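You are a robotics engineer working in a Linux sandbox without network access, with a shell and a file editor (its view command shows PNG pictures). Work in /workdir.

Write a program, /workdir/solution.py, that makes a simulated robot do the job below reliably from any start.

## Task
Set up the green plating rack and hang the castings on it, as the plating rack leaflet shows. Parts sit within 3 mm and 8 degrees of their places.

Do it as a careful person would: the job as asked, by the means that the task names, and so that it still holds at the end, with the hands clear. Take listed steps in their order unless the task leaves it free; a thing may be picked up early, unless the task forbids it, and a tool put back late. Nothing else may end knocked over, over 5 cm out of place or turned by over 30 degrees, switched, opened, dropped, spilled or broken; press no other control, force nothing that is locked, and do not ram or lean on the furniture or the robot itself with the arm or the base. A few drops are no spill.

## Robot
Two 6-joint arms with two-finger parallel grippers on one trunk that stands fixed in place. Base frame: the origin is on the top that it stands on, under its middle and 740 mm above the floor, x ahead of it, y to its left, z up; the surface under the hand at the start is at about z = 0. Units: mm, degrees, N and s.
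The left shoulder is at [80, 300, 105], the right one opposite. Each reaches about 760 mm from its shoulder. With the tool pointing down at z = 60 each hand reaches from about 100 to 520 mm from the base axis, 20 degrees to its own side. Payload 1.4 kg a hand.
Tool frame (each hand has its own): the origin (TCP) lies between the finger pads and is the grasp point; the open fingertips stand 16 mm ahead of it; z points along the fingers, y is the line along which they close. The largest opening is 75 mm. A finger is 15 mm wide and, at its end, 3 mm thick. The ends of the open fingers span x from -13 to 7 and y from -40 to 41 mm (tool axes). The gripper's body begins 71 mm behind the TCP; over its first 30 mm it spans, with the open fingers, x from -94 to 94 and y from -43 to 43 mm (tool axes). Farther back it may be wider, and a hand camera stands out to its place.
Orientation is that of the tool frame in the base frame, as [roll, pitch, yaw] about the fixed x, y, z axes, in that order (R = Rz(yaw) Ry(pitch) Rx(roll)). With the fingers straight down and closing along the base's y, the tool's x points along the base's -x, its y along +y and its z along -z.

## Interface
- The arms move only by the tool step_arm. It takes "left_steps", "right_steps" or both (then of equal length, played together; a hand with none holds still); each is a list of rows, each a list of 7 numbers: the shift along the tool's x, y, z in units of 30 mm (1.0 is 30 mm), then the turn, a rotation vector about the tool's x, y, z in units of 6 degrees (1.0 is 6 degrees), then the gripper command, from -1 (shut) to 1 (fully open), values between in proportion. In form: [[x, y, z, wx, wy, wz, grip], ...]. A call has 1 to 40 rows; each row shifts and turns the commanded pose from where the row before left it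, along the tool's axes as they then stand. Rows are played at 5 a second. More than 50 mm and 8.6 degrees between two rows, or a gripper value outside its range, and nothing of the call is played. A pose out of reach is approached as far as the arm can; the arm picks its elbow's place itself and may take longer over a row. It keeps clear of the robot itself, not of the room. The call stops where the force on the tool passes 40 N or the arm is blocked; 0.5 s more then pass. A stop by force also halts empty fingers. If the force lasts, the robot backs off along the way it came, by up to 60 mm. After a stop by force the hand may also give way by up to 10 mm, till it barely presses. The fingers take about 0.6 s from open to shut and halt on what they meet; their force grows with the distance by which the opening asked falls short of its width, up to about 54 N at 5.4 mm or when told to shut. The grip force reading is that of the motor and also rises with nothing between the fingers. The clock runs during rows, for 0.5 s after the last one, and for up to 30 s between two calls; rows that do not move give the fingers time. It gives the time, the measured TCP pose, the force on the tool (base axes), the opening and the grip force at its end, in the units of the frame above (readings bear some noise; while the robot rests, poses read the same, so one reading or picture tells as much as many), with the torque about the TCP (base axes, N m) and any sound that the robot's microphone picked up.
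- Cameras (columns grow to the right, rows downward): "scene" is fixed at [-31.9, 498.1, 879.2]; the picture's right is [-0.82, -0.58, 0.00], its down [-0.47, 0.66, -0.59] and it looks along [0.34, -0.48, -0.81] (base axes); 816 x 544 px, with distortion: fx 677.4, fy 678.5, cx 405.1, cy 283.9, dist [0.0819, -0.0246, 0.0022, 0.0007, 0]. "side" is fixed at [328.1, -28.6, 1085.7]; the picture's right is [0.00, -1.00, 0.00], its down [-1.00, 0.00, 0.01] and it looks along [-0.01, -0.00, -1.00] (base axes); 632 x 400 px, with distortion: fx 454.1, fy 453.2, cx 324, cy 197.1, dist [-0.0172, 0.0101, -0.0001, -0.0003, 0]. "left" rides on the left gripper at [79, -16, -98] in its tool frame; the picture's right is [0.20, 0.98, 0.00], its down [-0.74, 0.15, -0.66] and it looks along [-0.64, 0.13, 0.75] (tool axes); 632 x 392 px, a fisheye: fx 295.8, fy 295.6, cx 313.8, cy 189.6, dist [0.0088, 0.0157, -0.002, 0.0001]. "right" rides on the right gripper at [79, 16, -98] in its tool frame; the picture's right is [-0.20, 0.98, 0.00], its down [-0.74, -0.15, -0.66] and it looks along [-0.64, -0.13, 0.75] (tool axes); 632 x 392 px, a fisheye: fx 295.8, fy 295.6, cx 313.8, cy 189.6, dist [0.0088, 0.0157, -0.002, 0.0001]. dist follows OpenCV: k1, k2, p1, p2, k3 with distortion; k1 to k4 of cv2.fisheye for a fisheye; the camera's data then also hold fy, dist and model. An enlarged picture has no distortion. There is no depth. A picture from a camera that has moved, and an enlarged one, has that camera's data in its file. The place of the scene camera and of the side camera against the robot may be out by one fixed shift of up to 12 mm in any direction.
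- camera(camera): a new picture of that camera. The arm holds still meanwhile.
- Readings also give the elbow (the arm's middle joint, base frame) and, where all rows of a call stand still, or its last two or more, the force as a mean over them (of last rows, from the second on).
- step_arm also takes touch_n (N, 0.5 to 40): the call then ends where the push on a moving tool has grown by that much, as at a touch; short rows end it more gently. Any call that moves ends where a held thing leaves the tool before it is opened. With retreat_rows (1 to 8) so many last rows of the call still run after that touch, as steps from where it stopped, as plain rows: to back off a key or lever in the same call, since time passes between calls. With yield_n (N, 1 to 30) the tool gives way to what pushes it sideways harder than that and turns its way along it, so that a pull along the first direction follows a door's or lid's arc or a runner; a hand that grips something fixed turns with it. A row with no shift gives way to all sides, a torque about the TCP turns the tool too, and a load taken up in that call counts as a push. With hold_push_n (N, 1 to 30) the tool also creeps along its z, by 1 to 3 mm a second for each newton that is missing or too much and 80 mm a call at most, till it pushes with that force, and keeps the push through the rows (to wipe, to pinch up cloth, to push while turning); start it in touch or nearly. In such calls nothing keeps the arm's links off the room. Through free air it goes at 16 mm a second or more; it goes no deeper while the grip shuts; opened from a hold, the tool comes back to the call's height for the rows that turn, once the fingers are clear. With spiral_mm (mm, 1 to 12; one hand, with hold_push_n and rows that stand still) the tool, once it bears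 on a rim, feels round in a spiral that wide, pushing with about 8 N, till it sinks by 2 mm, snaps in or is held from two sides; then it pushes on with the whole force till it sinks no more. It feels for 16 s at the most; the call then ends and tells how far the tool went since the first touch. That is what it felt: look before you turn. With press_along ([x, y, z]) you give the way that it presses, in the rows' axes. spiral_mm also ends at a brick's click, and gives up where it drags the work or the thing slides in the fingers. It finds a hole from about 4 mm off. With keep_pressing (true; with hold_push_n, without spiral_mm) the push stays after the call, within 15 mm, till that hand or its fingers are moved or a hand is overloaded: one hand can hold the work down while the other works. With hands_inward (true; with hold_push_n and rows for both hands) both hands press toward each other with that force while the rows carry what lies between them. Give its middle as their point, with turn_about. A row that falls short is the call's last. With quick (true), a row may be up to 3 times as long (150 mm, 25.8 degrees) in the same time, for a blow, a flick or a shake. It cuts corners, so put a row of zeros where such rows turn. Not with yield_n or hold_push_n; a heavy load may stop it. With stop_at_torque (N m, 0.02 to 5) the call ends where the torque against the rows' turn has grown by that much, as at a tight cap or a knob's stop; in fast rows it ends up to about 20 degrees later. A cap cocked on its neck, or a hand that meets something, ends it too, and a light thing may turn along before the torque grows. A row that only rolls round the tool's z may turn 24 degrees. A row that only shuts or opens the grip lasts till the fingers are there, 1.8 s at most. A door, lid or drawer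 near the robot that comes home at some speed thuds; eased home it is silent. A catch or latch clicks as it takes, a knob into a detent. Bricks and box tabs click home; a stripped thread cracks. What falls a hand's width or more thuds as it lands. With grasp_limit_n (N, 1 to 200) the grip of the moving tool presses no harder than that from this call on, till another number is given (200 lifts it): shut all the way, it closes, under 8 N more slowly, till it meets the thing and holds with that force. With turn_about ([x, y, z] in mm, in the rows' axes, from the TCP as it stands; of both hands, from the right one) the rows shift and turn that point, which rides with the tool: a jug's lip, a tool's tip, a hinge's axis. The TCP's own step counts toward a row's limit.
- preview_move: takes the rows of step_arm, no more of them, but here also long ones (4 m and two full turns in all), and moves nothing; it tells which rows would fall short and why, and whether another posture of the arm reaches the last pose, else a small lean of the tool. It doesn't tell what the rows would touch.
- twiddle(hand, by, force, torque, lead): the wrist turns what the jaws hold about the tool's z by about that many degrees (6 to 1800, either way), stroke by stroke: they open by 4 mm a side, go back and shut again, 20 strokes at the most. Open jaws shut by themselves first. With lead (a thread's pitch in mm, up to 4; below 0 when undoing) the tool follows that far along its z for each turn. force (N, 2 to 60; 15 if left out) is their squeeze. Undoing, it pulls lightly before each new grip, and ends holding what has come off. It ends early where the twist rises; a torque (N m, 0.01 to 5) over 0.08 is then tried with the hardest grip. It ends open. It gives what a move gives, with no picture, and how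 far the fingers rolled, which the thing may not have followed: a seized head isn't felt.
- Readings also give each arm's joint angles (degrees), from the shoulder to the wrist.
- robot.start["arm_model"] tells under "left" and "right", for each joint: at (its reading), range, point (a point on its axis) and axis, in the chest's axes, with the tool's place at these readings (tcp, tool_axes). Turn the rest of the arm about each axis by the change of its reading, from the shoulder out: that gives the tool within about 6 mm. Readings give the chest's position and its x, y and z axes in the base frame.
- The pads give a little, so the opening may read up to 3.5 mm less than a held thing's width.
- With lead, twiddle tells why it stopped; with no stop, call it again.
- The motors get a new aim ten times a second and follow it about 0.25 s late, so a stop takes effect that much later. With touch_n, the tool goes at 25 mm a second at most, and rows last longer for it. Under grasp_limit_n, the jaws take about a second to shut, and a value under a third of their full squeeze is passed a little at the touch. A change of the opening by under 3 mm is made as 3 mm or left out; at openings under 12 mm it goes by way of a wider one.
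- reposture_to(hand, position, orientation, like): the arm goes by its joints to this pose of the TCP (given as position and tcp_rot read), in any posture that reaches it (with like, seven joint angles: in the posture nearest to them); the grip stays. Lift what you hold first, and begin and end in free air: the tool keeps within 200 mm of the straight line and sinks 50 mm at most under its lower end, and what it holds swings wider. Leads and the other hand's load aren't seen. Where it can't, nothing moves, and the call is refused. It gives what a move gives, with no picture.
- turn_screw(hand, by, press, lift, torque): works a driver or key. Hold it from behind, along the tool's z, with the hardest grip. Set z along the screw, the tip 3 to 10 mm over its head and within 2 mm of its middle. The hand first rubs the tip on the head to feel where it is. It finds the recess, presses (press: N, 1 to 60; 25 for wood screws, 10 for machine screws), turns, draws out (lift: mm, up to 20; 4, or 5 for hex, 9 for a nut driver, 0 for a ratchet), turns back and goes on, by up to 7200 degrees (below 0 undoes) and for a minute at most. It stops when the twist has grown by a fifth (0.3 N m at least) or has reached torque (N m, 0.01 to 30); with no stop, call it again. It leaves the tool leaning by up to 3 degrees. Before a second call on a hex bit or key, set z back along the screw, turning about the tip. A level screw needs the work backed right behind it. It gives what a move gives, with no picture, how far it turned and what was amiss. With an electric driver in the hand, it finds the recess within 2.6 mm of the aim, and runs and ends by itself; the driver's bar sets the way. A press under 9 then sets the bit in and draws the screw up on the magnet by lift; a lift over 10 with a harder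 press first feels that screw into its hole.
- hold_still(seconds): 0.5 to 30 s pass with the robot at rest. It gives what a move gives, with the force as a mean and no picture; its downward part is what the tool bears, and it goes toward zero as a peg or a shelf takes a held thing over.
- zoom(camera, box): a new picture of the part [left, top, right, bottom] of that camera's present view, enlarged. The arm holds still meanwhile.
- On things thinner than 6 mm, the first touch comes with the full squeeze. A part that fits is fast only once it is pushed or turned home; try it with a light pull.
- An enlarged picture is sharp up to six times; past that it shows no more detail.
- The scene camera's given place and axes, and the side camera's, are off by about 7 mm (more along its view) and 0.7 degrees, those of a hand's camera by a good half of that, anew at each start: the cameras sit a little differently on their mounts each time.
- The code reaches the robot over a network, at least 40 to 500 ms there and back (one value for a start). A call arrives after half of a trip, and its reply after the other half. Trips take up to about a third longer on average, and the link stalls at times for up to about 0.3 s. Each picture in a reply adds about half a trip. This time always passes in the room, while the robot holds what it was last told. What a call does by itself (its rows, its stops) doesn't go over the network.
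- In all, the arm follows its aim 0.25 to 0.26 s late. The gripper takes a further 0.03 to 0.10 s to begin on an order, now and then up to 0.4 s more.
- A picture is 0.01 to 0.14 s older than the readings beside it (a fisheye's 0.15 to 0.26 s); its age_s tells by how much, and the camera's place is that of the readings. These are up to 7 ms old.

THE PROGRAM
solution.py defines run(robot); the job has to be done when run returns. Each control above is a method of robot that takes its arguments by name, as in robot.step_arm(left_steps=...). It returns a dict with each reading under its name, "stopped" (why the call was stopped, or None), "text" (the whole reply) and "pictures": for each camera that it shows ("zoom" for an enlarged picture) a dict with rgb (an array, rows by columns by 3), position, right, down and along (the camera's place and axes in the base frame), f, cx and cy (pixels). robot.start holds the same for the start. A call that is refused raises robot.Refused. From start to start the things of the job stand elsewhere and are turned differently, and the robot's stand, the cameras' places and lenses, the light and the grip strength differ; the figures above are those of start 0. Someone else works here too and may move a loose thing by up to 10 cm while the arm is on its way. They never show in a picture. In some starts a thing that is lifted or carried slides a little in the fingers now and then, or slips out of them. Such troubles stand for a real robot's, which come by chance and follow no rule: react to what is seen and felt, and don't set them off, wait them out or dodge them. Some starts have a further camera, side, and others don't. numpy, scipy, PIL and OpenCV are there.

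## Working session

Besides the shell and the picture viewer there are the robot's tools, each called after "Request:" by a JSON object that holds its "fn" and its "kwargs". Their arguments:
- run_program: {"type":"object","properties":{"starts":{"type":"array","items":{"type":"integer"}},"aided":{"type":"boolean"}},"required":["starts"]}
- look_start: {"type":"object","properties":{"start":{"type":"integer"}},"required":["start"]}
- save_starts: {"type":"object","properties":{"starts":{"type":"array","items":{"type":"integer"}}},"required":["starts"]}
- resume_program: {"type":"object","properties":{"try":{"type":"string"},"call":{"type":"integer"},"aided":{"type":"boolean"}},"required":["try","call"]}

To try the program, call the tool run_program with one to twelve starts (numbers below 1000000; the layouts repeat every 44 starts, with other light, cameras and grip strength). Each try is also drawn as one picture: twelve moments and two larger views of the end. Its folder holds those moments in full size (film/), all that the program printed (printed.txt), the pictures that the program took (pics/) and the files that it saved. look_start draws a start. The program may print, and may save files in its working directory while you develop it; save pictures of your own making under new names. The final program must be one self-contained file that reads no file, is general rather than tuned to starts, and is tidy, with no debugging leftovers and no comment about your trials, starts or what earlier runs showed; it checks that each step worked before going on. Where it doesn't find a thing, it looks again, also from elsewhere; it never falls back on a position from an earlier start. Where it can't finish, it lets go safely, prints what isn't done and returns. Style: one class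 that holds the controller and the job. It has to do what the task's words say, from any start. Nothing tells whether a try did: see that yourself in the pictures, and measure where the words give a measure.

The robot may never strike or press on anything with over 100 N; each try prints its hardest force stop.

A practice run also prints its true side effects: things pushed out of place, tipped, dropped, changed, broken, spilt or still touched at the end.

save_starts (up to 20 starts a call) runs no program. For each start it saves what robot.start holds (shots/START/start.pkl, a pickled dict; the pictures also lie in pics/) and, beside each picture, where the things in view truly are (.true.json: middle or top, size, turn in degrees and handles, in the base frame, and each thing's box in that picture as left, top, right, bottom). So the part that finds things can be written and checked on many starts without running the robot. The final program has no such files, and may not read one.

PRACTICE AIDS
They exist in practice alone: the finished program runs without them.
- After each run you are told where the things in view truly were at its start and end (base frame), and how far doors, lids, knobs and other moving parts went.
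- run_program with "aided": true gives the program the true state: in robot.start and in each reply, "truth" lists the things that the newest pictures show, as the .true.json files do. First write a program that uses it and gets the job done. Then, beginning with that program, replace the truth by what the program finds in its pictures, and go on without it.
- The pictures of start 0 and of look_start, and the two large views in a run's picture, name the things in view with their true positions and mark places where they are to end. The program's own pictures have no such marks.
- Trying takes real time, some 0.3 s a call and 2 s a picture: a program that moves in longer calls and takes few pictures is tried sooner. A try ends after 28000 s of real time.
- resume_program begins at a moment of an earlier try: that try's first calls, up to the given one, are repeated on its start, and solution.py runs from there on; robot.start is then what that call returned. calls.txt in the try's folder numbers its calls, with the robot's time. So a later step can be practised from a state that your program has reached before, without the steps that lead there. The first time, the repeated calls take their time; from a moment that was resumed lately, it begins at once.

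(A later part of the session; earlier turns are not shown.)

```bash
cd /workdir && cat src/p5.py; cat src/over.txt src/dbg.txt t.py; cat lg.sh; cat v.py; cat ed.py
```

```text
    # ------------------------------------------------------------ planning

    def way_in(self, kind, tool, on_rack):
        """The tool's poses, from far to near, by which it comes to `tool`."""
        if on_rack:
            shifts = [(-42, 0, 14), (-21, 0, 7), (0, 0, 6)] if kind in RADIUS else [(0, 0, 42), (0, 0, 23)]
            shifts = np.array(shifts) @ self.rack.pose[:3, :3].T
        else:
            shifts = np.outer([45, 25, 9], unit(UP - tool[:3, 1] * tool[2, 1]))
        return [frame(*shift) @ tool for shift in shifts] + [tool]

    def best_reach(self, arm, kind, pose, grasp, on_rack, ignored=None):
        """The best tool pose for a grasp on a part at `pose`, with its cost; None if there is no room or reach."""
        others = self.robot_balls([])
        offsets = self.errors[arm.part][:6]
        tools = pose @ LIKENESSES[kind] @ grasp.pose
        q = angles_for(arm.side, tools) - offsets
        costs = 5 * abs(np.arcsin(np.clip(tools[:, 2, 1], -1, 1))) + norm(q[:, 4:] / [70, 120], axis=1)
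        costs[(leeway(q) < 2) | (tools[:, 2, 2] > .1)] = np.inf
        best = None
        for tool, cost in sorted(zip(tools, costs), key=lambda pair: pair[1]):
            if cost >= (best.cost if best else np.inf):
                break
            poses = self.way_in(kind, tool, on_rack)[::-1] + [tool @ frame(z=-BACK_OFF)] * on_rack
            path = angles_for(arm.side, np.array(poses)) - offsets
            if leeway(path).min() < 2:
                continue
            cost += max(0, 8 - leeway(path).min()) / 4
            for at, angles in zip(poses, path):
                balls = self.body_balls(arm, angles, at, grasp.width + SPARE_OPENING)
                if self.gap(balls, others, [ignored], 0.) < 0:
                    break
                cost += 1.5 * (self.clutter_gap(balls, True) < 0)
            else:
                if not best or cost < best.cost:
                    best = Bag(tool=tool, cost=cost, pose=pose)
        return best

    def best_turn(self, seat, yaw):
        """The best arm and grasp for turning a hook that stands in its socket by `yaw` off its heading."""
        options = []
        for arm, grasp in itertools.product(self.arms, TURNING_GRASPS):
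            reaches = list(itertools.takewhile(bool, (
                self.best_reach(arm, 'hook', self.rack.pose @ seat.pose @ frame(rz=angle), grasp, True, seat.thing)
                for angle in (yaw, yaw / 2, 0))))
            if len(reaches) == 3:
                options.append(Bag(arm=arm, grasp=grasp, cost=grasp.cost + max(reach.cost for reach in reaches)))
        return cheapest(options)

    def best_seating(self, arm, seat, grasp):
        """How a part held so goes into its seat.  A hook may go in askew if it can be turned afterwards."""
        for yaw in sorted(range(-120, 121, 10), key=abs) if seat.kind == 'hook' else [0]:
            reach = self.best_reach(arm, seat.kind, self.rack.pose @ seat.pose @ frame(rz=yaw), grasp, True, arm.held)
            if reach and (yaw == 0 or self.best_turn(seat, yaw)):
                reach.cost += abs(yaw) / 30 + 2 * (yaw != 0)
                return reach
        return None

    def free_places(self, thing):
        """Poses on the bare table at which a part could be set down, nearest first."""
        balls, others = SHAPES[thing.kind].balls, self.robot_balls(self.arms)
        rests = resting(thing.kind)
        now = int(np.argmax([rest[2, :3] @ thing.pose[2, :3] for rest in rests]))
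        spots = np.mgrid[170:440:45., -400:410:45.].reshape(2, -1).T
        for spot in sorted(spots, key=lambda spot: norm(spot - thing.pose[:2, 3])):
            for number, yaw in itertools.product({now if thing.kind == 'hook' else 0, now}, range(0, 360, 30)):
                pose = frame(*spot, rz=yaw) @ rests[number]
                around = np.c_[apply(pose, balls[:, :3])[:, :2], np.full((len(balls), 2), 27)]
                if self.top_under(pose[:3, 3]) == 0 and self.gap(around, others, [thing], 0.) >= 0:
                    yield pose

    def plan(self, seat):
        """Which part to take for a seat, with which arm and grasp, and where to set it down first if need be."""
        kind = seat.kind
        pairs = list(itertools.product(self.arms, GRASPS[kind]))
        finals = [(arm, grasp, reach.cost) for arm, grasp in pairs if (reach := self.best_seating(arm, seat, grasp))]

        def picks(thing, pose, choices):
            return [Bag(arm=arm, grasp=grasp, thing=thing, via=None,
                        cost=cost + grasp.cost + reach.cost + pose[0, 3] / 100 + 3 * thing.failures.count(grasp.key))
                    for arm, grasp, cost in choices if (reach := self.best_reach(arm, kind, pose, grasp, False, thing))]

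        direct = [pick for thing in self.loose(kind) for pick in picks(thing, thing.pose, finals)]
        if direct or not finals:
            return cheapest(direct)
        options = []
        for thing in self.loose(kind):
            firsts = sorted(picks(thing, thing.pose, [(*pair, 0) for pair in pairs]), key=lambda pick: pick.cost)
            for pose in self.free_places(thing) if firsts else ():
                first, down = next(((pick, reach) for pick in firsts if (
                    reach := self.best_reach(pick.arm, kind, pose, pick.grasp, False, thing))), (None, None))
                second = first and cheapest(picks(thing, pose, finals))
                if second:
                    options.append(Bag(**{**vars(first), 'via': pose, 'cost': first.cost + down.cost + 2 * second.cost}))
                if len(options) > 20:
                    break
        return cheapest(options)

    # ------------------------------------------------------------ taking and placing

    def sight_part(self, arm, thing, near, doubt):
        """Measures a part anew, around the point `near`, with a hand's camera."""
        shape = SHAPES[thing.kind]
        points = apply(thing.pose, shape.balls[:, :3])
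        view = self.look_at(arm.name, points[norm(points - near, axis=1) < 75], 5 + 3 * doubt)
        hidden = self.masked(view, thing)
        sigmas = [doubt, doubt, min(doubt, 1.5), 1.5, 1.5, doubt * (.5 if thing.kind == 'bar' else 2)]
        found = best_fit(view, shape, [thing.pose], sigmas, hidden)
        if found.score < GOOD_SCORE[shape.colour]:
            return False
        thing.pose = found.pose
        thing.on_rack = inv(self.rack.pose) @ found.pose
        return True

    def sight_held(self, arm):
        """Measures how the part lies between the fingers."""
        shape, tool = SHAPES[arm.held.kind], self.tool_pose(arm)
        if not -4.5 < arm.opening - arm.width < 3:
            raise Setback(f'the {arm.name} hand has lost the {arm.held.kind}')
        points = apply(arm.hold, shape.balls[:, :3])
        view = self.look_at(arm.name, apply(tool, points[points[:, 0] > -45]), 10)
        hidden = self.masked(view, arm.held) if arm.held.kind == 'bar' else view.hidden
        askew = 3 if arm.held.kind in RADIUS else .5
        fits = []
        for tip in (0, 14, -14, 30, -30):
            guess = frame(z=12, ry=tip) @ frame(z=-12) @ arm.hold
            cov = spread([2, .5, 2, askew, 4, askew], inv(guess) @ frame(z=12))
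            fits.append(fit(view, shape, tool @ guess, cov, hidden))
            if fits[-1].score > GOOD_SCORE[shape.colour] + .15:
                break
        found = max(fits, key=lambda found: found.score)
        if found.score > GOOD_SCORE[shape.colour]:
            arm.hold = inv(tool) @ found.pose
        self.carry_along()

    def pick(self, arm, thing, grasp):
        """Closes a hand on a part, looking at it twice on the way."""
        on_rack = thing.seat is not None
        self.park(self.arms[arm.side > 0])
        reach = self.best_reach(arm, thing.kind, thing.pose, grasp, on_rack, thing)
        if not reach:
            raise Setback(f'no room to take the {thing.kind}')
        grip = inv(thing.pose) @ reach.tool
        self.travel(arm, self.solve(arm, self.way_in(thing.kind, reach.tool, on_rack)[0]), grasp.width + SPARE_OPENING)
        arm.way_out = [self.tool_pose(arm)]
        for doubt, part in ((4, slice(1, -1)), (1, slice(-1, None))):
            if not self.sight_part(arm, thing, reach.tool[:3, 3], doubt) and doubt > 1:
                self.forget(thing)
                raise Setback(f'the {thing.kind} is not where it was')
            self.glide(arm, self.way_in(thing.kind, thing.pose @ grip, on_rack)[part], 7.)
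        target = thing.pose @ grip
        self.settle(arm, target, target @ frame(z=12), [1.2, 1.8, 1.2, 2.5, 3, 2.5])
        hold = inv(self.tool_pose(arm)) @ thing.pose
        self.set_grip(arm, 0)
        arm.held, arm.width, arm.hold = thing, grasp.width, frame(*(hold - inv(grip))[:3] @ grip[:, 3] * [1, 0, 1]) @ inv(grip)
        if not -4.5 < arm.opening - grasp.width < 2:
            raise Setback(f'the fingers missed the {thing.kind}')

    def lift(self, arm):
        tool = self.tool_pose(arm)
        heights = [height for height in (20, 45) if leeway(self.solve(arm, frame(z=height) @ tool)) > 0]
        self.glide(arm, [frame(z=max(heights, default=10)) @ tool], 10., free=False)
        arm.way_out = []
        self.sight_held(arm)

    def let_go(self, arm):
        self.carry_along()
        thing, arm.held = arm.held, None
        thing.on_rack = inv(self.rack.pose) @ thing.pose
        self.set_grip(arm, arm.width + SPARE_OPENING)
        arm.way_out = [self.tool_pose(arm) @ frame(z=-BACK_OFF)]
        self.back_out(arm)

    def back_out(self, arm):
        poses, arm.way_out = [pose for pose in arm.way_out if leeway(self.solve(arm, pose)) > 0], []
        if poses:
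            self.glide(arm, poses, 10., free=False)

    def held_grasp(self, arm):
        return Bag(pose=inv(arm.hold), width=arm.width)

    def set_down(self, arm, tool, pose):
        """Sets the held part down on the table at `pose`, with the tool at about `tool`."""
        kind = arm.held.kind
        target = min(pose @ LIKENESSES[kind] @ inv(arm.hold), key=lambda other: norm((other - tool)[:3, :3]))
        self.travel(arm, self.solve(arm, frame(z=35) @ target))
        arm.way_out = [self.tool_pose(arm)]
        self.glide(arm, [frame(z=7) @ target])
        self.glide(arm, [target], 4., free=False)
        self.settle(arm, target, frame(*(target @ arm.hold)[:3, 3]), [5, 5, 1, 1.5, 1.5, 5], 2)
        self.let_go(arm)

    def bring(self, arm, place, tolerance=None, about=np.eye(4), look=False, pace=6., free=True):
        """Brings the held part to a pose in the rack's frame, optionally with a fresh look before the last nudges."""
        self.glide(arm, [self.rack.pose @ place @ inv(arm.hold)], pace, free)
        if look:
            self.sight_rack(arm)
            self.sight_held(arm)
        if tolerance:
            self.settle(arm, self.rack.pose @ place @ inv(arm.hold), self.rack.pose @ frame(*(place @ about)[:3, 3]), tolerance)

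    def held_miss(self, arm, place):
        return twist(inv(self.rack.pose @ place) @ self.tool_pose(arm) @ arm.hold)

    def lay_bar(self, arm, place):
        """Dips the bar's near end into its pocket, slides it to the pocket's end wall, and lowers the far end."""
        end = np.sign(inv(arm.hold)[1, 3])
        corner = frame(0, end * 115.5, -9)

        def tilted(along, up, tilt):
            return place @ corner @ frame(0, end * along, up, rx=-end * tilt) @ inv(corner)

        self.bring(arm, tilted(-4, 22, 3), [.7, 1.5, 2, .7, 2, .35], look=True)
        self.bring(arm, tilted(-3.5, 9, 3), [.6, 2.5, 2, .7, 2, .35], frame(y=-end * 60), free=False)
        self.bring(arm, tilted(2, 8, 3), pace=3., free=False)
        self.bring(arm, tilted(1.5, 0, 0), pace=3., look=True, free=False)
        miss = self.held_miss(arm, place)
        return miss[2] + 2 * abs(miss[3]) < 9

    def hang_casting(self, arm, place):
        """Threads the casting over the prong's lip and lowers it on to the prong."""
        self.bring(arm, frame(-21, 0, 7) @ place, [4, 2, 2, 4, 3, 3])
        self.bring(arm, frame(0, 0, 6) @ place, [1.5, 1.5, 2.5, 4, 2.5, 2], look=True)
        self.bring(arm, frame(0, 0, 1) @ place, [.6, 1.2, 1.3, 4, 2.5, 2], pace=3., free=False)
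        miss = self.held_miss(arm, place)
        return abs(miss[0]) < 2 and norm(miss[1:3]) < 5

    def plant_hook(self, arm, place):
        """Lowers the hook's stem into the socket."""
        tip = frame(z=-24)
        self.bring(arm, frame(z=23) @ place, [.6, .6, 2, 1, 1, 3], tip, look=True)
        self.bring(arm, frame(z=12) @ place, [1, 1, 3, 1, 1, 3], tip, pace=3., free=False)
        self.bring(arm, frame(z=-1) @ place, pace=3., look=True, free=False)
        miss = self.held_miss(arm, place)
        return miss[2] < 6 and norm(miss[:2]) < 3 and norm(miss[3:5]) < 8

    def seat_part(self, arm, seat):
        """Carries the held part to its seat, puts it in and lets go."""
        thing = arm.held
        put = {'bar': self.lay_bar, 'hook': self.plant_hook}.get(seat.kind, self.hang_casting)
        for _ in range(5):
            reach = self.best_seating(arm, seat, self.held_grasp(arm))
            if not reach:
                break
            place, grip = inv(self.rack.pose) @ reach.tool @ arm.hold, arm.hold
            self.travel(arm, self.solve(arm, self.way_in(seat.kind, reach.tool, True)[0]))
            self.sight_rack(arm)
            self.sight_held(arm)
            target = self.rack.pose @ place @ inv(arm.hold)
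            if abs(twist(inv(reach.tool) @ target)).max() > 7:
                continue
            arm.way_out = self.way_in(seat.kind, target, True)[-2::-1]
            if put(arm, place):
                thing.seat, seat.thing, thing.on_rack = seat, thing, place
                self.let_go(arm)
                return
            self.back_out(arm)
        raise Setback(f'the {seat.kind} does not go into its seat')

    def seat_miss(self, seat):
        """How far, in mm and in degrees, a seat's part was last seen from its place."""
        off = inv(seat.pose) @ seat.thing.on_rack
        angle = np.degrees(np.arccos(min(1, abs(off[0, 0])))) if seat.kind in RADIUS else norm(twist(off)[3:])
        return norm(off[:3, 3]), angle

    def inspect(self, arm, seat):
        """Checks with a hand's camera that a part is in its seat."""
        self.sight_rack(arm)
        if not self.sight_part(arm, seat.thing, self.tool_pose(arm)[:3, 3] + 45 * self.tool_pose(arm)[:3, 2], 2):
            self.forget(seat.thing)
            raise Setback(f'the {seat.kind} has not stayed in its seat')

    def turn_hook(self, seat):
        """Takes a hook that stands in its socket by the collar, and turns its curl to the back."""
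        yaw = heading(seat.thing.on_rack)
        turn = self.best_turn(seat, yaw)
        if not turn:
            raise Setback('no room to turn the hook')
        arm = turn.arm
        self.pick(arm, seat.thing, turn.grasp)
        tool = self.tool_pose(arm)
        axis = frame(*(tool @ arm.hold)[:3, 3])
        yaw = heading(inv(self.rack.pose) @ tool @ arm.hold)
        self.glide(arm, [axis @ frame(rz=-angle) @ inv(axis) @ tool for angle in np.linspace(0, yaw, 8)[1:]], 10., free=False)
        self.bring(arm, frame(z=-.5) @ seat.pose, [2, 2, 1.5, 3, 3, 1.2], free=False)
        self.let_go(arm)
        self.inspect(arm, seat)

    # ------------------------------------------------------------ the job

    def is_done(self, seat):
        return bool(seat.thing) and (np.array(self.seat_miss(seat)) < [2.4, 6]).all()

    def work_on(self, seat):
        if seat.thing and seat.kind == 'hook':
            return self.turn_hook(seat)
        if seat.thing:
            raise Setback('off')
        if not self.loose(seat.kind):
            self.survey([seat.kind], afresh=True)
        plan = self.plan(seat)
        if not plan:
            raise Setback(f'no {seat.kind} can be taken')
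        plan.thing.failures.append(plan.grasp.key)
        via = plan.via is not None and self.best_reach(plan.arm, seat.kind, plan.via, plan.grasp, False, plan.thing)
        self.pick(plan.arm, plan.thing, plan.grasp)
        self.lift(plan.arm)
        if via:
            return self.set_down(plan.arm, via.tool, plan.via)
        self.seat_part(plan.arm, seat)
        self.inspect(plan.arm, seat)

    def recover(self):
        for arm in self.arms:
            if arm.held and not -4.5 < arm.opening - arm.width < 2:
                self.forget(arm.held)
                arm.held = None
                self.set_grip(arm, arm.width + SPARE_OPENING)
            self.back_out(arm)
            if arm.held:
                raise RuntimeError('still held')

    def run(self):
        self.get_ready()
        for seat in self.seats:
            for _ in range(5):
                if self.is_done(seat):
                    break
                try:
                    self.work_on(seat)
                except Setback as setback:
                    self.recover()
        for arm in self.arms:
            self.park(arm)


def run(robot):
    PlatingRackJob(robot).run()
def over(v,items,size=420,crop=True,hidden=None,txt=''):
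    hd=v.hidden if hidden is None else hidden
    U=[outline(v,s,T,hd)[1] for s,T in items];h,w=v.rgb.shape[:2];lo=np.zeros(2);n=max(h,w)
    if crop and items:
        a=np.clip(project(v,apply(items[0][1],items[0][0].hulls.reshape(-1,3))),0,[w,h]);n=min(n,np.ptp(a,axis=0).max()*1.35+16);lo=(a.min(0)+a.max(0)-n)/2
    z=size/n;g=(255*(v.rgb[...,::-1]/255.)**.7).astype(np.uint8);g[...,0][hd>0]=g[...,0][hd>0]*.7+60
    im=cv2.warpAffine(g,np.array([[z,0,-z*lo[0]],[0,z,-z*lo[1]]]),(size,size if crop and items else int(h*z)),flags=cv2.INTER_CUBIC)
    for u in U:
        for x in u: cv2.circle(im,tuple(((x-lo)*z*8).round().astype(int)),6,(255,0,255),-1,16,3)
    cv2.putText(im,txt,(2,12),0,.42,(0,255,255));return im
def tile(ims,n):
    h=max(i.shape[0] for i in ims);w=max(i.shape[1] for i in ims);M=np.zeros((h*((len(ims)+n-1)//n),w*n,3),np.uint8)
    for k,i in enumerate(ims): M[k//n*h:k//n*h+i.shape[0],k%n*w:k%n*w+i.shape[1]]=i
    return M

# ---- development logging
import pickle,time,sys,traceback,os
np.set_printoptions(suppress=True,linewidth=200,precision=2)
LOG=open('log.txt','w');T0=time.time();D=Bag(n=0,calls=0,t=0,fits=[],obs=[],mv=[])
def L(*a): print(f'[{D.calls} {D.t:.0f}s/{time.time()-T0:.0f}]',*a,file=LOG,flush=True)
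class Spy:
    def __init__(s,r): s.r=r;s.start=r.start;s.Refused=r.Refused
    def __getattr__(s,n):
        def f(**k):
            r=getattr(s.r,n)(**k);D.calls+=1;D.t=r.get('t',D.t)
            if r.get('truth'): D.truth=r['truth']
            if n!='zoom':
                D.last=r;ex=[l for l in r['text'].split('\n') if not l.startswith(('left_','right_','t:','chest','left joints','right joints','every row'))]
                if ex: L('  text',n,ex)
            return r
        return f
_fit,_best=fit,best_fit
def rec(view,shape,r,hidden,guess,cov):
    who=sys._getframe(2).f_code.co_name;k=next((k for k,s in SHAPES.items() if s is shape),shape.colour);n=len(D.fits)
    L(f'  fit#{n} {who} {k} v{view.id}{view.name} sc {r.score:.2f} n{r.count}',twist(inv(guess)@r.pose) if cov is not None else np.r_[r.pose[:3,3],heading(r.pose)].round(1))
    D.fits.append(dict(v=view.id,kind=k,who=who,pose=r.pose,guess=guess,cov=cov,cam=view.pose.copy(),score=r.score,count=r.count,hidden=cv2.imencode('.png',hidden)[1],
        im=cv2.imencode('.jpg',over(view,[(shape,r.pose)],400,hidden=hidden,txt=f'#{n} {who} {k} {r.score:.2f}'))[1]))
def fit(view,shape,guess,cov,hidden,*a,**k):
    r=_fit(view,shape,guess,cov,hidden,*a,**k)
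    if 'start' not in k: rec(view,shape,r,hidden,guess,cov)
    return r
def best_fit(view,shape,guesses,sig,hidden):
    r=_best(view,shape,guesses,sig,hidden);rec(view,shape,r,hidden,guesses,None);return r
class Dbg(PlatingRackJob):
    def take_view(s,*a):
        v=super().take_view(*a);v.id=D.n;D.n+=1
        D.obs.append(dict(name=v.name,jpg=cv2.imencode('.jpg',v.rgb,[1,93,cv2.IMWRITE_JPEG_SAMPLING_FACTOR,cv2.IMWRITE_JPEG_SAMPLING_FACTOR_444])[1],f=v.f,centre=v.centre,pose=v.pose,hidden=cv2.imencode('.png',v.hidden)[1],call=D.calls));return v
    def sight_rack(s,arm):
        v=super().sight_rack(arm);D.mv.append(('rack',arm.name,arm.q,arm.aim,arm.play,inv(s.rack.pose)@v.pose,arm.mount));L('  rack',s.errors[-3:],'trim',twist(arm.trim));return v
    def drive(s,arm,path,pace=30.,free=True):
        q0,a0=arm.q,arm.aim;super().drive(arm,path,pace,free);D.mv.append(('drive',arm.name,q0,a0,np.array(path),arm.aim,arm.q,pace,free))
    def settle(s,arm,target,about,tol,*a,**k):
        e=lambda:twist(inv(about)@s.tool_pose(arm)@inv(target)@about);e0=e();c=D.calls;super().settle(arm,target,about,tol,*a,**k);L('  settle',D.calls-c,e0.round(1),'->',e().round(1),'F',D.last[arm.name+'_force'])
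    def plan(s,seat):
        p=super().plan(seat)
        if p: L('  ->',p.arm.name,p.thing.pose[:3,3].round(),'grasp',twist(p.grasp.pose).round(),'via',p.via is not None and (p.via[:3,3].round(),round(heading(p.via))),round(p.cost,1))
        return p
    def inspect(s,arm,seat):
        super().inspect(arm,seat);L('  MISS',seat.kind,(inv(seat.pose)@seat.thing.on_rack)[:3,3].round(1),np.round(s.seat_miss(seat),1))
    def set_grip(s,arm,o): super().set_grip(arm,o);L('  grip',o,arm.opening)
    def held_miss(s,arm,p): m=super().held_miss(arm,p);L('  held_miss',m.round(1),'F',D.last[arm.name+'_force']);return m
    def dump(s):
        st={k:v for k,v in vars(s).items() if k not in('robot','lenses')}
        for v in s.overviews: v.cache={}
        pickle.dump(dict(fits=D.fits,obs=D.obs,mv=D.mv,st=st,truth=getattr(D,'truth',None)),open('dbg.pkl','wb'))
def traced(name):
    f=getattr(Dbg,name)
    def g(s,*a,**k):
        L(name,*[getattr(x,'name',None) or getattr(x,'kind','') for x in a if isinstance(x,Bag)])
        try: return f(s,*a,**k)
        except Setback as e: L('!!',name,e);raise
    setattr(Dbg,name,g)
for n in('find_rack','calibrate_arm','survey','travel','pick','seat_part','set_down','recover','plan','inspect','turn_hook'):
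    if hasattr(Dbg,n): traced(n)
def run(robot):
    if NOSIDE: robot.start['pictures'].pop('side',None)
    j=Dbg(Spy(robot))
    try: main(j)
    except Exception: L(traceback.format_exc());print(traceback.format_exc()[-600:])
    finally: j.dump()
NOSIDE=False
def main(j):
    j.run()
    print([f'{s.kind[0]}{"%.1f/%.0f"%j.seat_miss(s) if s.thing else "-"}' for s in j.seats])
#!/bin/bash
# compact log of a run
sed -E 's/\[ +/[/g; s/ +\]/]/g; s/ +/ /g; s/([ \[-])0\./\1./g; s/([0-9])\. /\1 /g; s/-?\. /0 /g; s/ [0-9]+s\/[0-9]+\]/]/; s/ v[0-9]+(left|right)//; s/sight_//; s/ sc / /' /workdir/runs/$(printf %03d $1)_*/log.txt
"""v.py run fit-numbers... | who=NAME | view=N | map"""
from dv import *
def rundir(r): return glob.glob(f'/workdir/runs/{int(r):03d}_*')[0]
def load(r): return pickle.load(open(rundir(r)+'/dbg.pkl','rb'))
def getview(D,i):
    o=D['obs'][i];return Bag(name=o['name'],rgb=cv2.imdecode(o['jpg'],1),f=o['f'],centre=o['centre'],pose=o['pose'],cache={},hidden=cv2.imdecode(o['hidden'],0),id=i)
def job(D):
    j=object.__new__(PlatingRackJob);vars(j).update(D['st']);return j
def mapim(j,z=2):
    d=j.clutter_depth;im=np.dstack([(d>0)*np.where(j.clutter_tall,200,110)+30]*3).astype(np.uint8);im=cv2.resize(im,None,fx=z,fy=z,interpolation=0)
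    for t in j.things:
        for H in apply(t.pose,SHAPES[t.kind].hulls): cv2.fillConvexPoly(im,cv2.convexHull(((H[:,:2]-MAP_LOW)[:,::-1]/MAP_CELL*z).astype(np.int32)),{'green':(0,200,0),'pale':(90,60,60),'silver':(255,255,255)}.get(SHAPES[t.kind].colour,(0,140,255)))
    return im[::-1,::-1].copy()
if __name__=='__main__':
    ims=[];S=400;N=4
    for a in sys.argv[1:]:
        if a[0]=='r' and a[1:].isdigit(): D=load(a[1:])
        elif a[0]=='s' and a[1:].isdigit(): S=int(a[1:]);N=1600//S
        elif a=='map': m=mapim(job(D));ims.append(cv2.resize(m,None,fx=S/800,fy=S/800,interpolation=cv2.INTER_AREA))
        elif a[0]=='v': ims.append(over(getview(D,int(a[1:])),[],S,txt=a))
        else:
            F=[D['fits'][int(a)]] if a.isdigit() else D['fits'][int(a.split(':')[0]):int(a.split(':')[1])] if ':' in a else [f for f in D['fits'] if a in f['who']+' '+f['kind']]
            ims+=[cv2.resize(cv2.imdecode(f['im'],1),(S,S),interpolation=cv2.INTER_AREA) for f in F]
    show(ims,min(N,len(ims)))
import glob
def rep(a,b,n=1):
    hit=[f for f in glob.glob('/workdir/src/*') if a in open(f).read()]
    assert len(hit)==1,(len(hit),a[:70]);s=open(hit[0]).read();assert n==0 or s.count(a)==n,(s.count(a),a[:70]);open(hit[0],'w').write(s.replace(a,b))
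def span(a,z,b):
    hit=[f for f in glob.glob('/workdir/src/p*') if a in open(f).read()];assert len(hit)==1,(len(hit),a[:70])
    s=open(hit[0]).read();assert s.count(a)==1,a;i=s.index(a);j=s.index(z,i+1) if z else len(s);open(hit[0],'w').write(s[:i]+b+s[j:])
```

View /workdir/start0/pics/000_scene.png

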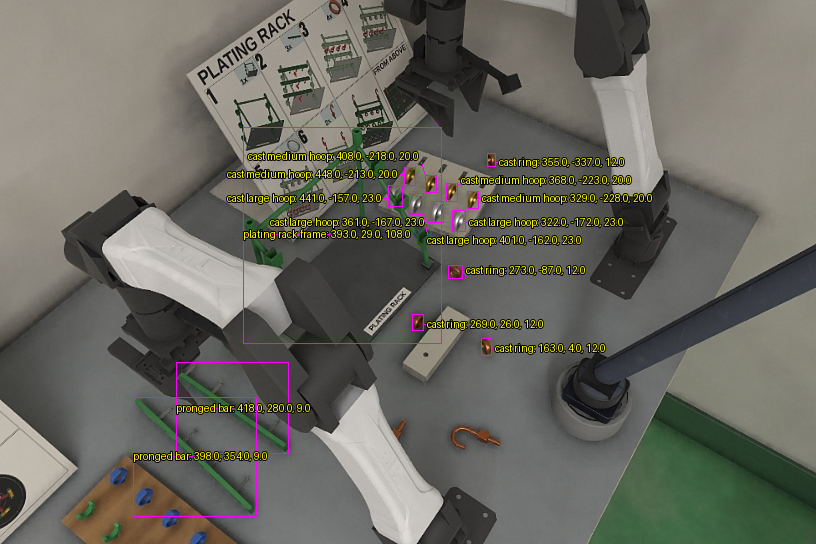

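```bash
cd /workdir && ./lg.sh 15 | grep -v "fit#.*\(identify\|tray\)" | sed -n '38,125p' | cut -c1-170; cat dv.py
```

```text
[30] travel right
[32] fit#14 rack green .98 n526 [3.92 .72 1.61 .3 -.23 -.17]
[32] rack [389.93 34.91 -1.29] trim [.3 .04 -.08 .02 .04 .01]
[32] travel right
[33] travel left
[35] fit#15 calibrate_fixed_camera green v16scene .97 n634 [6.67 2.1 6.73 .11 -.43 -.62]
[36] fit#16 calibrate_fixed_camera green v17side .97 n554 [-3.28 -11.34 -5.15 -.09 .1 -.85]
[36] survey
[48] travel left
[49] travel right
[53] plan bar
[53] -> left [363 230 9.] grasp [0 62 12 120 120 -15.] via False 4.3
[53] pick left bar b"EO=\xdd\xf0\x1f\x91\xbc\xff\xff\xff\xff\xff\xff\xef?\xf0\x89\x1d*(\x14q<F\xa7\x8d\xd0C\x0e\xa1\xbc%\xbay\x9f\xa9\x0c\xef?\x06\\\x143&\xa6\x91<\x1d\xb
[53] travel right
[54] travel left
[56] fit#41 part bar .95 n170 [363.7 233 7.7 87.]
[58] fit#42 part bar .58 n134 [363.6 233.5 7.8 86.7]
[59] settle 0 [.1 -.5 -.9 .2 .1 -.2] -> [.1 -.5 -.9 .2 .1 -.2] F [-.4, -1.2, 1.8]
[60] grip 0 5.5
[62] fit#43 held bar .94 n52 [.66 1.96 .23 .47 .01 .26]
[62] seat_part left bar
[62] travel left
[64] fit#44 rack green .96 n256 [-2.05 -1.87 -.72 -.37 .25 -.16]
[64] rack [389.01 35.7 -1.16] trim [.22 .47 -.35 -.17 .11 -.04]
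[65] fit#45 held bar 1.00 n50 [-.05 .68 -.7 .8 .14 .13]
[67] fit#46 rack green .96 n240 [-1.47 .3 -1.15 .03 .28 .05]
[67] rack [388.76 36.03 -1.13] trim [.02 .35 -.09 -.11 .04 .05]
[68] fit#47 held bar 1.00 n40 [.06 -.05 .17 -.04 .01 .05]
[70] settle 2 [-.9 1.1 -4.2 .9 .4 -.1] -> [0 .7 -.8 0 .2 .1] F [2.6, -2.5, .9]
[71] settle 0 [.5 1.5 -.9 .3 -.1 .1] -> [.5 1.5 -.9 .3 -.1 .1] F [1.1, -.1, 2.4]
[74] fit#48 rack green .98 n220 [-1.31 -.7 .17 -.19 .2 -.07]
[74] rack [388.54 36 -1.12] trim [.22 .49 .13 -.12 .11 -.03]
[75] fit#49 held bar 1.00 n24 [.02 -.01 -.14 .01 -.05 -.03]
[75] held_miss [.5 -.7 .4 -.8 -.1 .1] F [.1, -.3, 1.3]
[76] grip 20.0 20.4
[77] inspect left bar
[78] fit#50 rack green .96 n326 [-.94 .15 -.99 .03 .25 -.04]
[78] rack [388.55 36.01 -1.14] trim [-.05 .22 -.19 -.14 .02 .01]
[79] fit#51 part bar 1.00 n101 [328.9 36.4 71.4 -1.2]
[79] MISS bar [.3 -.8 .4] [.9 .7]
[79] plan bar
[79] -> left [411 297 9.] grasp [0 62 12 120 120 -15.] via False 5.4
[79] pick left bar b"EO=\xdd\xf0\x1f\x91\xbc\xff\xff\xff\xff\xff\xff\xef?\xf0\x89\x1d*(\x14q<F\xa7\x8d\xd0C\x0e\xa1\xbc%\xbay\x9f\xa9\x0c\xef?\x06\\\x143&\xa6\x91<\x1d\xb
[79] travel left
[81] fit#52 part bar .97 n189 [409.3 300.4 7.4 91.7]
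[83] fit#53 part bar .74 n144 [408 300.6 8 91.8]
[85] settle 1 [-.2 -2.1 -.4 0 -.1 .4] -> [0 -1 .5 .4 -.2 -.1] F [-.1, -.7, 1.6]
[86] grip 0 5.5
[88] fit#54 held bar .94 n52 [.5 -.52 -.02 -.59 -.3 .17]
[88] seat_part left bar
[88] travel left
[91] fit#55 rack green .97 n397 [-.11 -.7 .35 -.13 .05 -.03]
[91] rack [388.59 35.9 -1.15] trim [.22 .03 .11 -.04 .1 -.01]
[92] fit#56 held bar 1.00 n41 [-.03 .7 -.36 .68 .25 .2]
[94] fit#57 rack green .94 n402 [.25 -.13 -.15 -.04 .03 .]
[94] rack [388.67 35.86 -1.17] trim [-.01 -.13 -.08 -.01 .03 .01]
[95] fit#58 held bar 1.00 n41 [.08 -.04 .05 .02 0 .06]
[95] settle 0 [-.6 -.7 -1.4 .5 .3 -.1] -> [-.6 -.7 -1.4 .5 .3 -.1] F [4.6, -3.9, 1.3]
[96] settle 0 [-.3 -.1 -1 .2 0 -.1] -> [-.3 -.1 -1 .2 0 -.1] F [4.8, -3.0, 1.3]
[99] fit#59 rack green .90 n339 [-.07 -.41 .37 -.1 0 -.08]
[99] rack [388.67 35.85 -1.19] trim [.15 .02 .15 -.02 .07 -.04]
[100] fit#60 held bar .96 n23 [0 -.01 -.1 .04 -.04 -.05]
[100] held_miss [.6 -.3 -.9 -.4 .1 -.] F [2.6, -1.1, 2.0]
[101] grip 20.0 20.4
[102] inspect left bar
[103] fit#61 rack green .96 n477 [-.44 .47 -.29 0 .11 .04]
[103] rack [388.63 36 -1.18] trim [-.28 .11 -.12 -.08 .01 .04]
[104] fit#62 part bar 1.00 n94 [374.5 36 120.1 -1.3]
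[104] MISS bar [.8 -.3 -1.] [1.3 .2]
[104] plan bar
[104] recover
[104] plan bar
[104] recover
[104] plan bar
[104] recover
[104] plan bar
[104] recover
[104] plan bar
[104] recover
[104] plan ring
[104] -> right [159 5 11.] grasp [-7 0 9 0 141 .] via False 3.2
[104] pick right ring b'(\xa3\x155a\xde\xe8\xbf\x00\x00\x00\x00\x00\x00\x00\x00\xbdzH\x84d#\xe4?\x91N\x92"\xc4"\x1a\xc0\x00\x00\x00\x00\x00\x00\x00\x00\x00\x00\x00\x00\x0
[104] travel left
[105] travel right
[107] fit#63 part ring .93 n130 [156.4 5.4 14.5 56.]
[109] fit#64 part ring .95 n149 [155.5 5.3 14.1 56.3]
[110] settle 0 [.2 -1.5 .5 .1 .2 .5] -> [.2 -1.5 .5 .1 .2 .5] F [.8, .6, 2.6]
[111] grip 0 22.3
import pickle,json,glob,time,sys
open('/tmp/all.py','w').write(''.join(open(f).read() for f in sorted(glob.glob('/workdir/src/p*.py'))));exec(compile(open('/tmp/all.py').read(),'/tmp/all.py','exec'))
np.set_printoptions(suppress=True,linewidth=200,precision=2)
def mkview(p,C=None,k=1):
    if C is None:
        R=np.array([p['right'],p['down'],p['along']]).T;u,_,v=np.linalg.svd(R);C=frame(*p['position']);C[:3,:3]=u@v
    rgb=p['rgb'] if k==1 else cv2.resize(p['rgb'],None,fx=k,fy=k,interpolation=cv2.INTER_AREA)
    return Bag(rgb=rgb,f=p['f']*k,centre=(np.array([p['cx'],p['cy']])+.5)*k-.5,pose=C,cache={},hidden=np.zeros(rgb.shape[:2],np.uint8))
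def over(v,items,size=420,crop=True,hidden=None,txt=''):
    hd=v.hidden if hidden is None else hidden
    U=[outline(v,s,T,hd)[1] for s,T in items];h,w=v.rgb.shape[:2];lo=np.zeros(2);n=max(h,w)
    if crop and items:
        a=np.clip(project(v,apply(items[0][1],items[0][0].hulls.reshape(-1,3))),0,[w,h]);n=min(n,np.ptp(a,axis=0).max()*1.35+16);lo=(a.min(0)+a.max(0)-n)/2
    z=size/n;g=(255*(v.rgb[...,::-1]/255.)**.7).astype(np.uint8);g[...,0][hd>0]=g[...,0][hd>0]*.7+60
    im=cv2.warpAffine(g,np.array([[z,0,-z*lo[0]],[0,z,-z*lo[1]]]),(size,size if crop and items else int(h*z)),flags=cv2.INTER_CUBIC)
    for u in U:
        for x in u: cv2.circle(im,tuple(((x-lo)*z*8).round().astype(int)),6,(255,0,255),-1,16,3)
    cv2.putText(im,txt,(2,12),0,.42,(0,255,255));return im
def tile(ims,n):
    h=max(i.shape[0] for i in ims);w=max(i.shape[1] for i in ims);M=np.zeros((h*((len(ims)+n-1)//n),w*n,3),np.uint8)
    for k,i in enumerate(ims): M[k//n*h:k//n*h+i.shape[0],k%n*w:k%n*w+i.shape[1]]=i
    return M
def show(ims,n=4): cv2.imwrite('/workdir/m.png',tile(ims,n))
def rpyT(p,r): T=frame(*p);T[:3,:3]=Rotation.from_euler('xyz',r,degrees=True).as_matrix();return T
def undist(p,f=None,size=None,c=None):
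    K=np.array([[p['f'],0,p['cx']],[0,p['fy'],p['cy']],[0,0,1]]);f=f or p['f'];size=size or p['rgb'].shape[1::-1];c=c or (p['cx'],p['cy'])
    N=np.array([[f,0,c[0]],[0,f,c[1]],[0,0,1.]]);D=np.array(p['dist'],float)
    m=(cv2.fisheye if len(D)==4 else cv2).initUndistortRectifyMap(K,D,np.eye(3),N,size,cv2.CV_32FC1)
    return dict(p,rgb=cv2.remap(p['rgb'],*m,cv2.INTER_CUBIC),f=f,cx=c[0],cy=c[1])
def bundle(build,P,sig,obs,iters=4,reach=4):
    """obs: Bag(v,T,T0,cov); shape parameters refined by comparing outlines"""
    from scipy.spatial import cKDTree
    P=np.array(P,float);P0=P.copy()
    for it in range(iters):
        S=build(P);Ss=[build(P+.3*e) for e in np.eye(len(P))];H=np.diag(1/np.square(sig));g=H@(P0-P);sc=[]
        for o in obs:
            r=fit(o.v,S,o.T0,o.cov,o.v.hidden,start=o.T,reaches=(7,5,4,3));o.T=r.pose;sc.append(r.score)
            X,u,m=outline(o.v,S,o.T,o.v.hidden);d,ok=nearest_edges(o.v,S.colour,u,m,reach);X,u,m,d=X[ok],u[ok],m[ok],d[ok]
            A=[]
            for s in Ss:
                _,u2,m2=outline(o.v,s,o.T,o.v.hidden);k=cKDTree(np.c_[u2,5*m2]).query(np.c_[u,5*m])[1];A.append(np.clip(((u2[k]-u)*m2[k]).sum(1),-3,3)/.3)
            A=np.array(A).T;B=sensitivity(o.v,o.T,X,m);w=1/(1+(d/1.5)**2)/2;Pi=inv(o.cov)
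            Hb=inv(B.T@(B*w[:,None])+Pi);C=A.T@(B*w[:,None]);H+=A.T@(A*w[:,None])-C@Hb@C.T;g+=A.T@(w*d)-C@Hb@(B.T@(w*d)-Pi@twist(inv(o.T0)@o.T))
        P+=np.linalg.solve(H,g)*.8;print(it,round(np.mean(sc),3),P)
    return P
```

```bash
cd /workdir && cat > a1.py <<'E'
from v import *
D=load(15);j=job(D)
n=0
for m in D['mv']:
    if m[0]=='drive' and m[6][2]<52:
        _,name,q0,a0,path,a1,q1,pace,free=m
        print(name[0],int(pace),'q',q1[1:4].round(0),'want',(path[-1]-q0)[:4].round(1),'daim',(a1-a0)[:4].round(1),'dq',(q1-q0)[:4].round(1),'lag',(a1-q1)[:4].round(1));n+=1
        if n>32: break
E
python3 a1.py; python3 tr.py | cut -c1-150 | head -40
```

```text
r 24 q [38. 46. 69.] want [-17.3  51.2 -90.3  49.1] daim [-17.6  53.3 -90.2  49.1] dq [-17.3  50.9 -89.4  48.5] lag [-0.4  1.4 -1.8  1.5]
r 6 q [41. 42. 69.] want [-2.3  2.9 -3.8 -0.2] daim [-2.3  2.9 -3.2 -2.4] dq [-2.2  3.  -3.7 -0.4] lag [-0.4  1.3 -1.3 -0.6]
r 5 q [41. 41. 69.] want [-0.2  0.  -0.3  0.5] daim [-0.2  0.  -0.3  2.1] dq [-0.2  0.1 -0.6  0.7] lag [-0.4  1.1 -1.   0.9]
r 6 q [46. 34. 71.] want [-2.   4.3 -7.4  1.7] daim [-2.   4.6 -7.6  2. ] dq [-2.   4.5 -7.5  2. ] lag [-0.4  1.2 -1.1  0.8]
r 3 q [45. 38. 69.] want [-0.  -1.8  4.4 -3.1] daim [ 0.  -4.4  6.2 -4.7] dq [-0.1 -1.   3.9 -2.7] lag [-0.3 -2.2  1.2 -1.2]
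r 5 q [44. 37. 69.] want [ 0.   0.  -0.9  0.7] daim [ 0.   0.  -3.3  2.9] dq [-0.1 -0.8 -0.6  0.4] lag [-0.3 -1.3 -1.5  1.3]
r 5 q [44. 39. 68.] want [ 0.   0.   1.3 -1.1] daim [ 0.   0.   3.4 -3.2] dq [-0.  -0.1  2.  -1.4] lag [-0.2 -1.2 -0.1 -0.5]
r 5 q [44. 38. 68.] want [ 0.   0.  -0.6  0.4] daim [ 0.   0.  -1.6  2. ] dq [ 0.   0.1 -1.5  1. ] lag [-0.2 -1.3 -0.2  0.5]
r 5 q [44. 39. 67.] want [ 0.   0.   0.8 -0.7] daim [ 0.   0.   1.6 -1.9] dq [ 0.  -0.1  1.3 -1.2] lag [-0.3 -1.3  0.1 -0.3]
r 5 q [44. 38. 68.] want [ 0.   0.  -0.4  0.7] daim [ 0.   0.  -1.7  1.9] dq [ 0.   0.  -0.4  0.5] lag [-0.3 -1.3 -1.1  1.2]
r 10 q [43. 33. 75.] want [ 2.4 -0.8 -5.6  7.4] daim [ 3.1 -0.8 -5.7  7.2] dq [ 2.4 -0.7 -5.8  7.3] lag [ 0.5 -1.4 -1.   1. ]
r 24 q [35. 50. 65.] want [ 26.2  44.2 -79.3  30.6] daim [ 26.8  46.5 -79.3  30.6] dq [ 26.5  44.2 -79.2  30.9] lag [ 0.2  1.2 -1.3  0.8]
r 6 q [39. 46. 66.] want [-2.3  4.3 -5.7  1.1] daim [-3.   4.3 -5.6  1.3] dq [-2.3  3.8 -4.6  0.4] lag [-0.4  1.7 -2.3  1.6]
r 6 q [43. 39. 67.] want [-2.2  4.5 -7.7  2.1] daim [-2.2  4.2 -6.8  1.7] dq [-2.2  4.3 -6.9  1.5] lag [-0.4  1.6 -2.1  1.8]
r 5 q [44. 38. 68.] want [0.6 0.  0.  0. ] daim [1.4 0.  0.  0. ] dq [ 0.6  0.5 -1.   0.9] lag [ 0.4  1.1 -1.2  0.8]
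r 3 q [44. 40. 67.] want [-0.2  0.4  0.2 -0.2] daim [-1.   0.8  1.9 -1.5] dq [-0.4  0.1  2.1 -1.1] lag [-0.3  1.8 -1.4  0.4]
r 5 q [44. 40. 67.] want [ 0.   0.  -1.3  0.5] daim [ 0.   0.  -1.4  1.4] dq [-0.   0.3 -0.3  0.1] lag [-0.3  1.4 -2.6  1.7]
r 5 q [45. 38. 68.] want [ 0.   0.  -1.7  0.9] daim [ 0.   0.  -0.7  0.5] dq [-0.   0.3 -2.2  1.2] lag [-0.3  1.1 -1.   1. ]
r 10 q [43. 33. 75.] want [ 2.4 -0.5 -6.   7.6] daim [ 3.2 -3.9 -6.4  7.9] dq [ 2.5 -1.8 -4.4  6.8] lag [ 0.3 -0.8 -3.1  2.2]
r 6 q [36. 51. 59.] want [-2.   4.4 -7.   2.6] daim [-2.   4.3 -6.6  2.2] dq [-1.9  4.8 -7.9  3.2] lag [-0.3  0.8 -0.5  0.8]
r 5 q [36. 51. 59.] want [0. 0. 0. 0.] daim [0. 0. 0. 0.] dq [-0.1 -0.   0.   0.2] lag [-0.2  0.8 -0.5  0.6]
r 3 q [37. 52. 58.] want [ 0.3  0.3  0.5 -0.7] daim [ 1.   0.5  1.7 -1.8] dq [ 0.4  0.3  1.2 -0.8] lag [ 0.4  1.1  0.  -0.3]
r 5 q [37. 51. 58.] want [ 0.   0.  -0.5  0. ] daim [ 0.   0.  -1.6  0. ] dq [ 0.   0.2 -0.5 -0. ] lag [ 0.4  0.9 -1.1 -0.3]
r 5 q [37. 51. 59.] want [ 0.   0.  -0.4  0.5] daim [ 0.   0.  -0.4  2. ] dq [-0.  -0.  -0.4  0.5] lag [ 0.4  0.9 -1.2  1.2]
r 10 q [34. 49. 64.] want [ 0.5 -3.4 -1.6  5. ] daim [ 0.4 -6.3 -1.6  5.1] dq [ 0.4 -3.4 -1.9  5.2] lag [ 0.5 -2.  -0.8  1. ]
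0S R(393,29,-92) B(368,214,-4) (418,280,1) (398,354,-5) r(273,-87,178) (163,4,-35) (355,-337,143) (269,26,91) H8(385,-192,7)
1S R(357,56,-92) B(350,214,0) (399,303,11) (416,377,178) r(161,54,-50) (223,-71,-62) (167,-28,166) (92,-121,-67) H8(351,-200,-2)
2S R(364,27,-90) B(302,200,-2) (324,263,-1) (392,356,-14) r(244,-49,-162) (182,-226,60) (369,-308,91) (399,-319,-92) H8(336,-170,-2)
3S R(330,107,-91) B(233,267,1) (328,318,0) (363,376,7) r(347,-239,-121) (418,-107,-85) (106,-70,-178) (108,48,-13) H8(308,-96,-3)
4S R(329,105,-91) B(286,298,-6) (280,427,-4) (277,367,1) r(430,-181,131) (206,-34,-60) (230,-253,158) (425,-46,8) H8(311,-155,7)
5S R(367,85,-92) B(393,256,-175) (263,324,2) (450,404,174) r(239,-228,-157) (461,-271,84) (429,-308,-90) (291,-256,-158) H8(362,-118,-1)
6S R(390,90,-90) B(379,252,0) (363,362,0) (320,304,2) r(453,-151,83) (171,29,-8) (446,-272,-62) (406,-313,-71) H8(350,-119,0)
7S R(388,83,-93) B(363,256,177) (397,323,-1) (363,392,-2) r(134,-219,-46) (286,-270,13) (145,-38,160) (470,-165,-96) H8(362,-120,2)
8S R(317,92,-92) B(293,255,1) (330,316,-2) (276,420,3) r(415,-324,6) (312,-290,-78) (204,-144,9) (139,-192,98) H8(320,-134,1)
9S R(390,90,-90) B(350,264,0) (348,323,-3) (317,397,-8) r(102,-18,17) (154,-232,14) (100,-59,5) (481,-277,30F) H8(362,-171,8)
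10S R(350,65,-90) B(302,224,-1) (350,270,0) (313,334,8) r(120,-165,135) (246,-258,-162) (220,-101,-114) (325,-290,76) H8(395,-140,-8)
11S R(402,-64,-88) B(349,115,1) (467,212,-174) (89,45,-86) r(470,-285,-72) (219,-293,35) (469,-395,149) (397,-413,-117) H8(344,-261,-2)
12S R(340,-10,-90) B(251,165,4) (299,219,0) (420,299,-13) r(224,-49,-112) (207,-123,-80) (169,-315,-114) (421,-342,68) H8(300,-219,0)
13S R(390,40,-90) B(381,210,-4) (309,270,-1) (311,342,9) r(379,-356,168) (278,57,-22) (96,10,-81) (303,-248,55) H8(401,-172,-2)
14S R(338,87,-95) B(312,257,-3) (325,318,-4) (273,403,-4) r(303,-281,11) (170,-19,161) (202,-185,50) (206,-144,-95) H8(330,-133,-3)
15S R(390,46,-90) B(391,206,-2) (374,285,-4) (512,365,-172) r(197,-152,4) (272,-12,-139) (372,-338,58) (466,-251,-175) H8(350,-169,0)
16S R(390,40,-90) B(230,204,0) (309,288,-1) (410,351,172) r(160,-48,-150) (465,-129,75) (483,-225,118) (315,-290,31) H8(350,-169,0)
17S R(379,45,-82) B(355,222,-1) (344,280,7) (383,359,10) r(435,-319,-16) (113,-61,75) (116,53,-159) (148,-186,-123) H8(376,-162,-1)
18S R(392,-65,-89) B(191,115,-179) (354,169,3) (307,244,-11) r(412,-475,-45) (461,-416,52) (280,-103,68) (245,-209,114) H8(377,-271,-5)
19S R(331,88,-82) B(339,264,-2) (300,320,0) (361,394,4) r(318,-253,149) (429,-87,64) (420,-215,130) (199,-256,-94) H8(300,-119,0)
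20S R(386,100,-85) B(292,272,0) (406,326,-1) (289,395,7) r(148,-107,-19) (152,-39,30) (470,-89,-61) (210,-75,96) H8(342,-101,1)
21S R(390,40,-90) B(420,209,-5) (307,268,-1) (267,318,-1) r(157,-177,105) (452,-118,30) (128,-51,-68) (446,-346,41) H8(370,-201,-4)
22S R(390,40,-90) B(270,203,-1) (331,301,0) (379,361,-173) r(473,-241,-123) (458,-129,21) (413,-338,-103) (484,-192,-99) H8(350,-169,0)
23S R(381,-273,-91) B(406,-105,-6) (367,-44,-1) (363,7,1) r(224,-527,-130) (113,-431,-35) (444,-576,123) (137,-508,-118) H8(350,-469,0)
24S R(390,4,-93) B(410,172,2) (350,220,0) (495,292,-166) r(237,-324,-1) (193,-170,120) (382,-408,-93) (334,-410,120) H8(392,-213,-15)
25S R(340,90,-90) B(279,262,-1) (268,318,-2) (227,400,-16) r(419,-131,46) (93,-54,47) (414,-193,178) (351,-261,157) H8(274,-110,5)
26S R(387,33,-85) B(333,203,3) (352,259,3) (241,356,-10) r(237,-336,43) (131,-155,53) (458,-152,135) (189,-234,-36) H8(319,-198,-4)
27S R(404,41,92) B(300,217,2) (303,276,-1) (432,355,2) r(236,-54,134) (473,-137,-180) (440,-305,119) (265,-95,122) H8(360,-178,0)
28S R(395,90,-88) B(383,268,-4) (399,338,7) (292,428,0) r(472,-81,-27) (191,-112,-178) (418,-269,-174) (405,-314,-66) H8(352,-114,3)
29S R(380,52,-94) B(350,214,0) (370,268,1) (488,337,-7) r(194,-52,-7) (349,-379,-9) (237,-178,70) (460,-352,106) H8(370,-164,11)
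30S R(368,86,-86) B(347,258,2) (333,305,0) (279,392,14) r(212,-28,4) (462,-141,-40) (461,-209,-132) (180,-194,-111) H8(342,-135,0)
31S R(371,40,-90) B(440,208,6) (293,296,3) (332,357,175) r(247,-192,-7) (243,-315,118) (367,-352,-155) (164,-56,146) H8(385,-162,-5)
```

```bash
cd /workdir && cat > t2.py <<'E'
NOSIDE=False
def main(j):
    for arm in j.arms:
        j.get_in_step(arm)
        j.drive(arm, [arm.q + [0, -22, 0, 0, 0, 0], PARKED - [0, 0, 15, 0, 0, 0], PARKED])
    arm=j.arms[0];rng=np.random.default_rng(0);out=[]
    arm.lag[1,:2]=.15,.13
    orig=j.play_rows
    for name,q0 in (('norm',[10,10,80,60,10,10]),('str',[20,30,40,65,10,10])):
        q0=np.array(q0,float);j.play_rows=orig;j.drive(arm,[q0],free=False);T0=j.tool_pose(arm)
        for mode in range(3):
            def pr(arm,aims,**k):
                e=aims[-1];w=np.zeros(6)
                if mode==1: w[0]=-.35*np.sign(e[0]-j.tq[0])
                if mode==2: w[5]=-.9*np.sign(e[5]-j.tq[5])
                orig(arm,aims+([e+w,e]*3 if mode else []),**k)
            j.play_rows=pr
            for k in range(22):
                T=frame(*rng.uniform(-7,7,3))@T0;j.tq=j.solve(arm,T);q1=arm.q
                j.glide(arm,[T],6.,free=False)
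                out.append((name,mode,q1,j.tq,arm.q,arm.aim,(j.tool_pose(arm,arm.q)-T)[:3,3]))
    pickle.dump(out,open('o.pkl','wb'))
E
./mk.sh t2.py
```

```text
1636 solution.py
```

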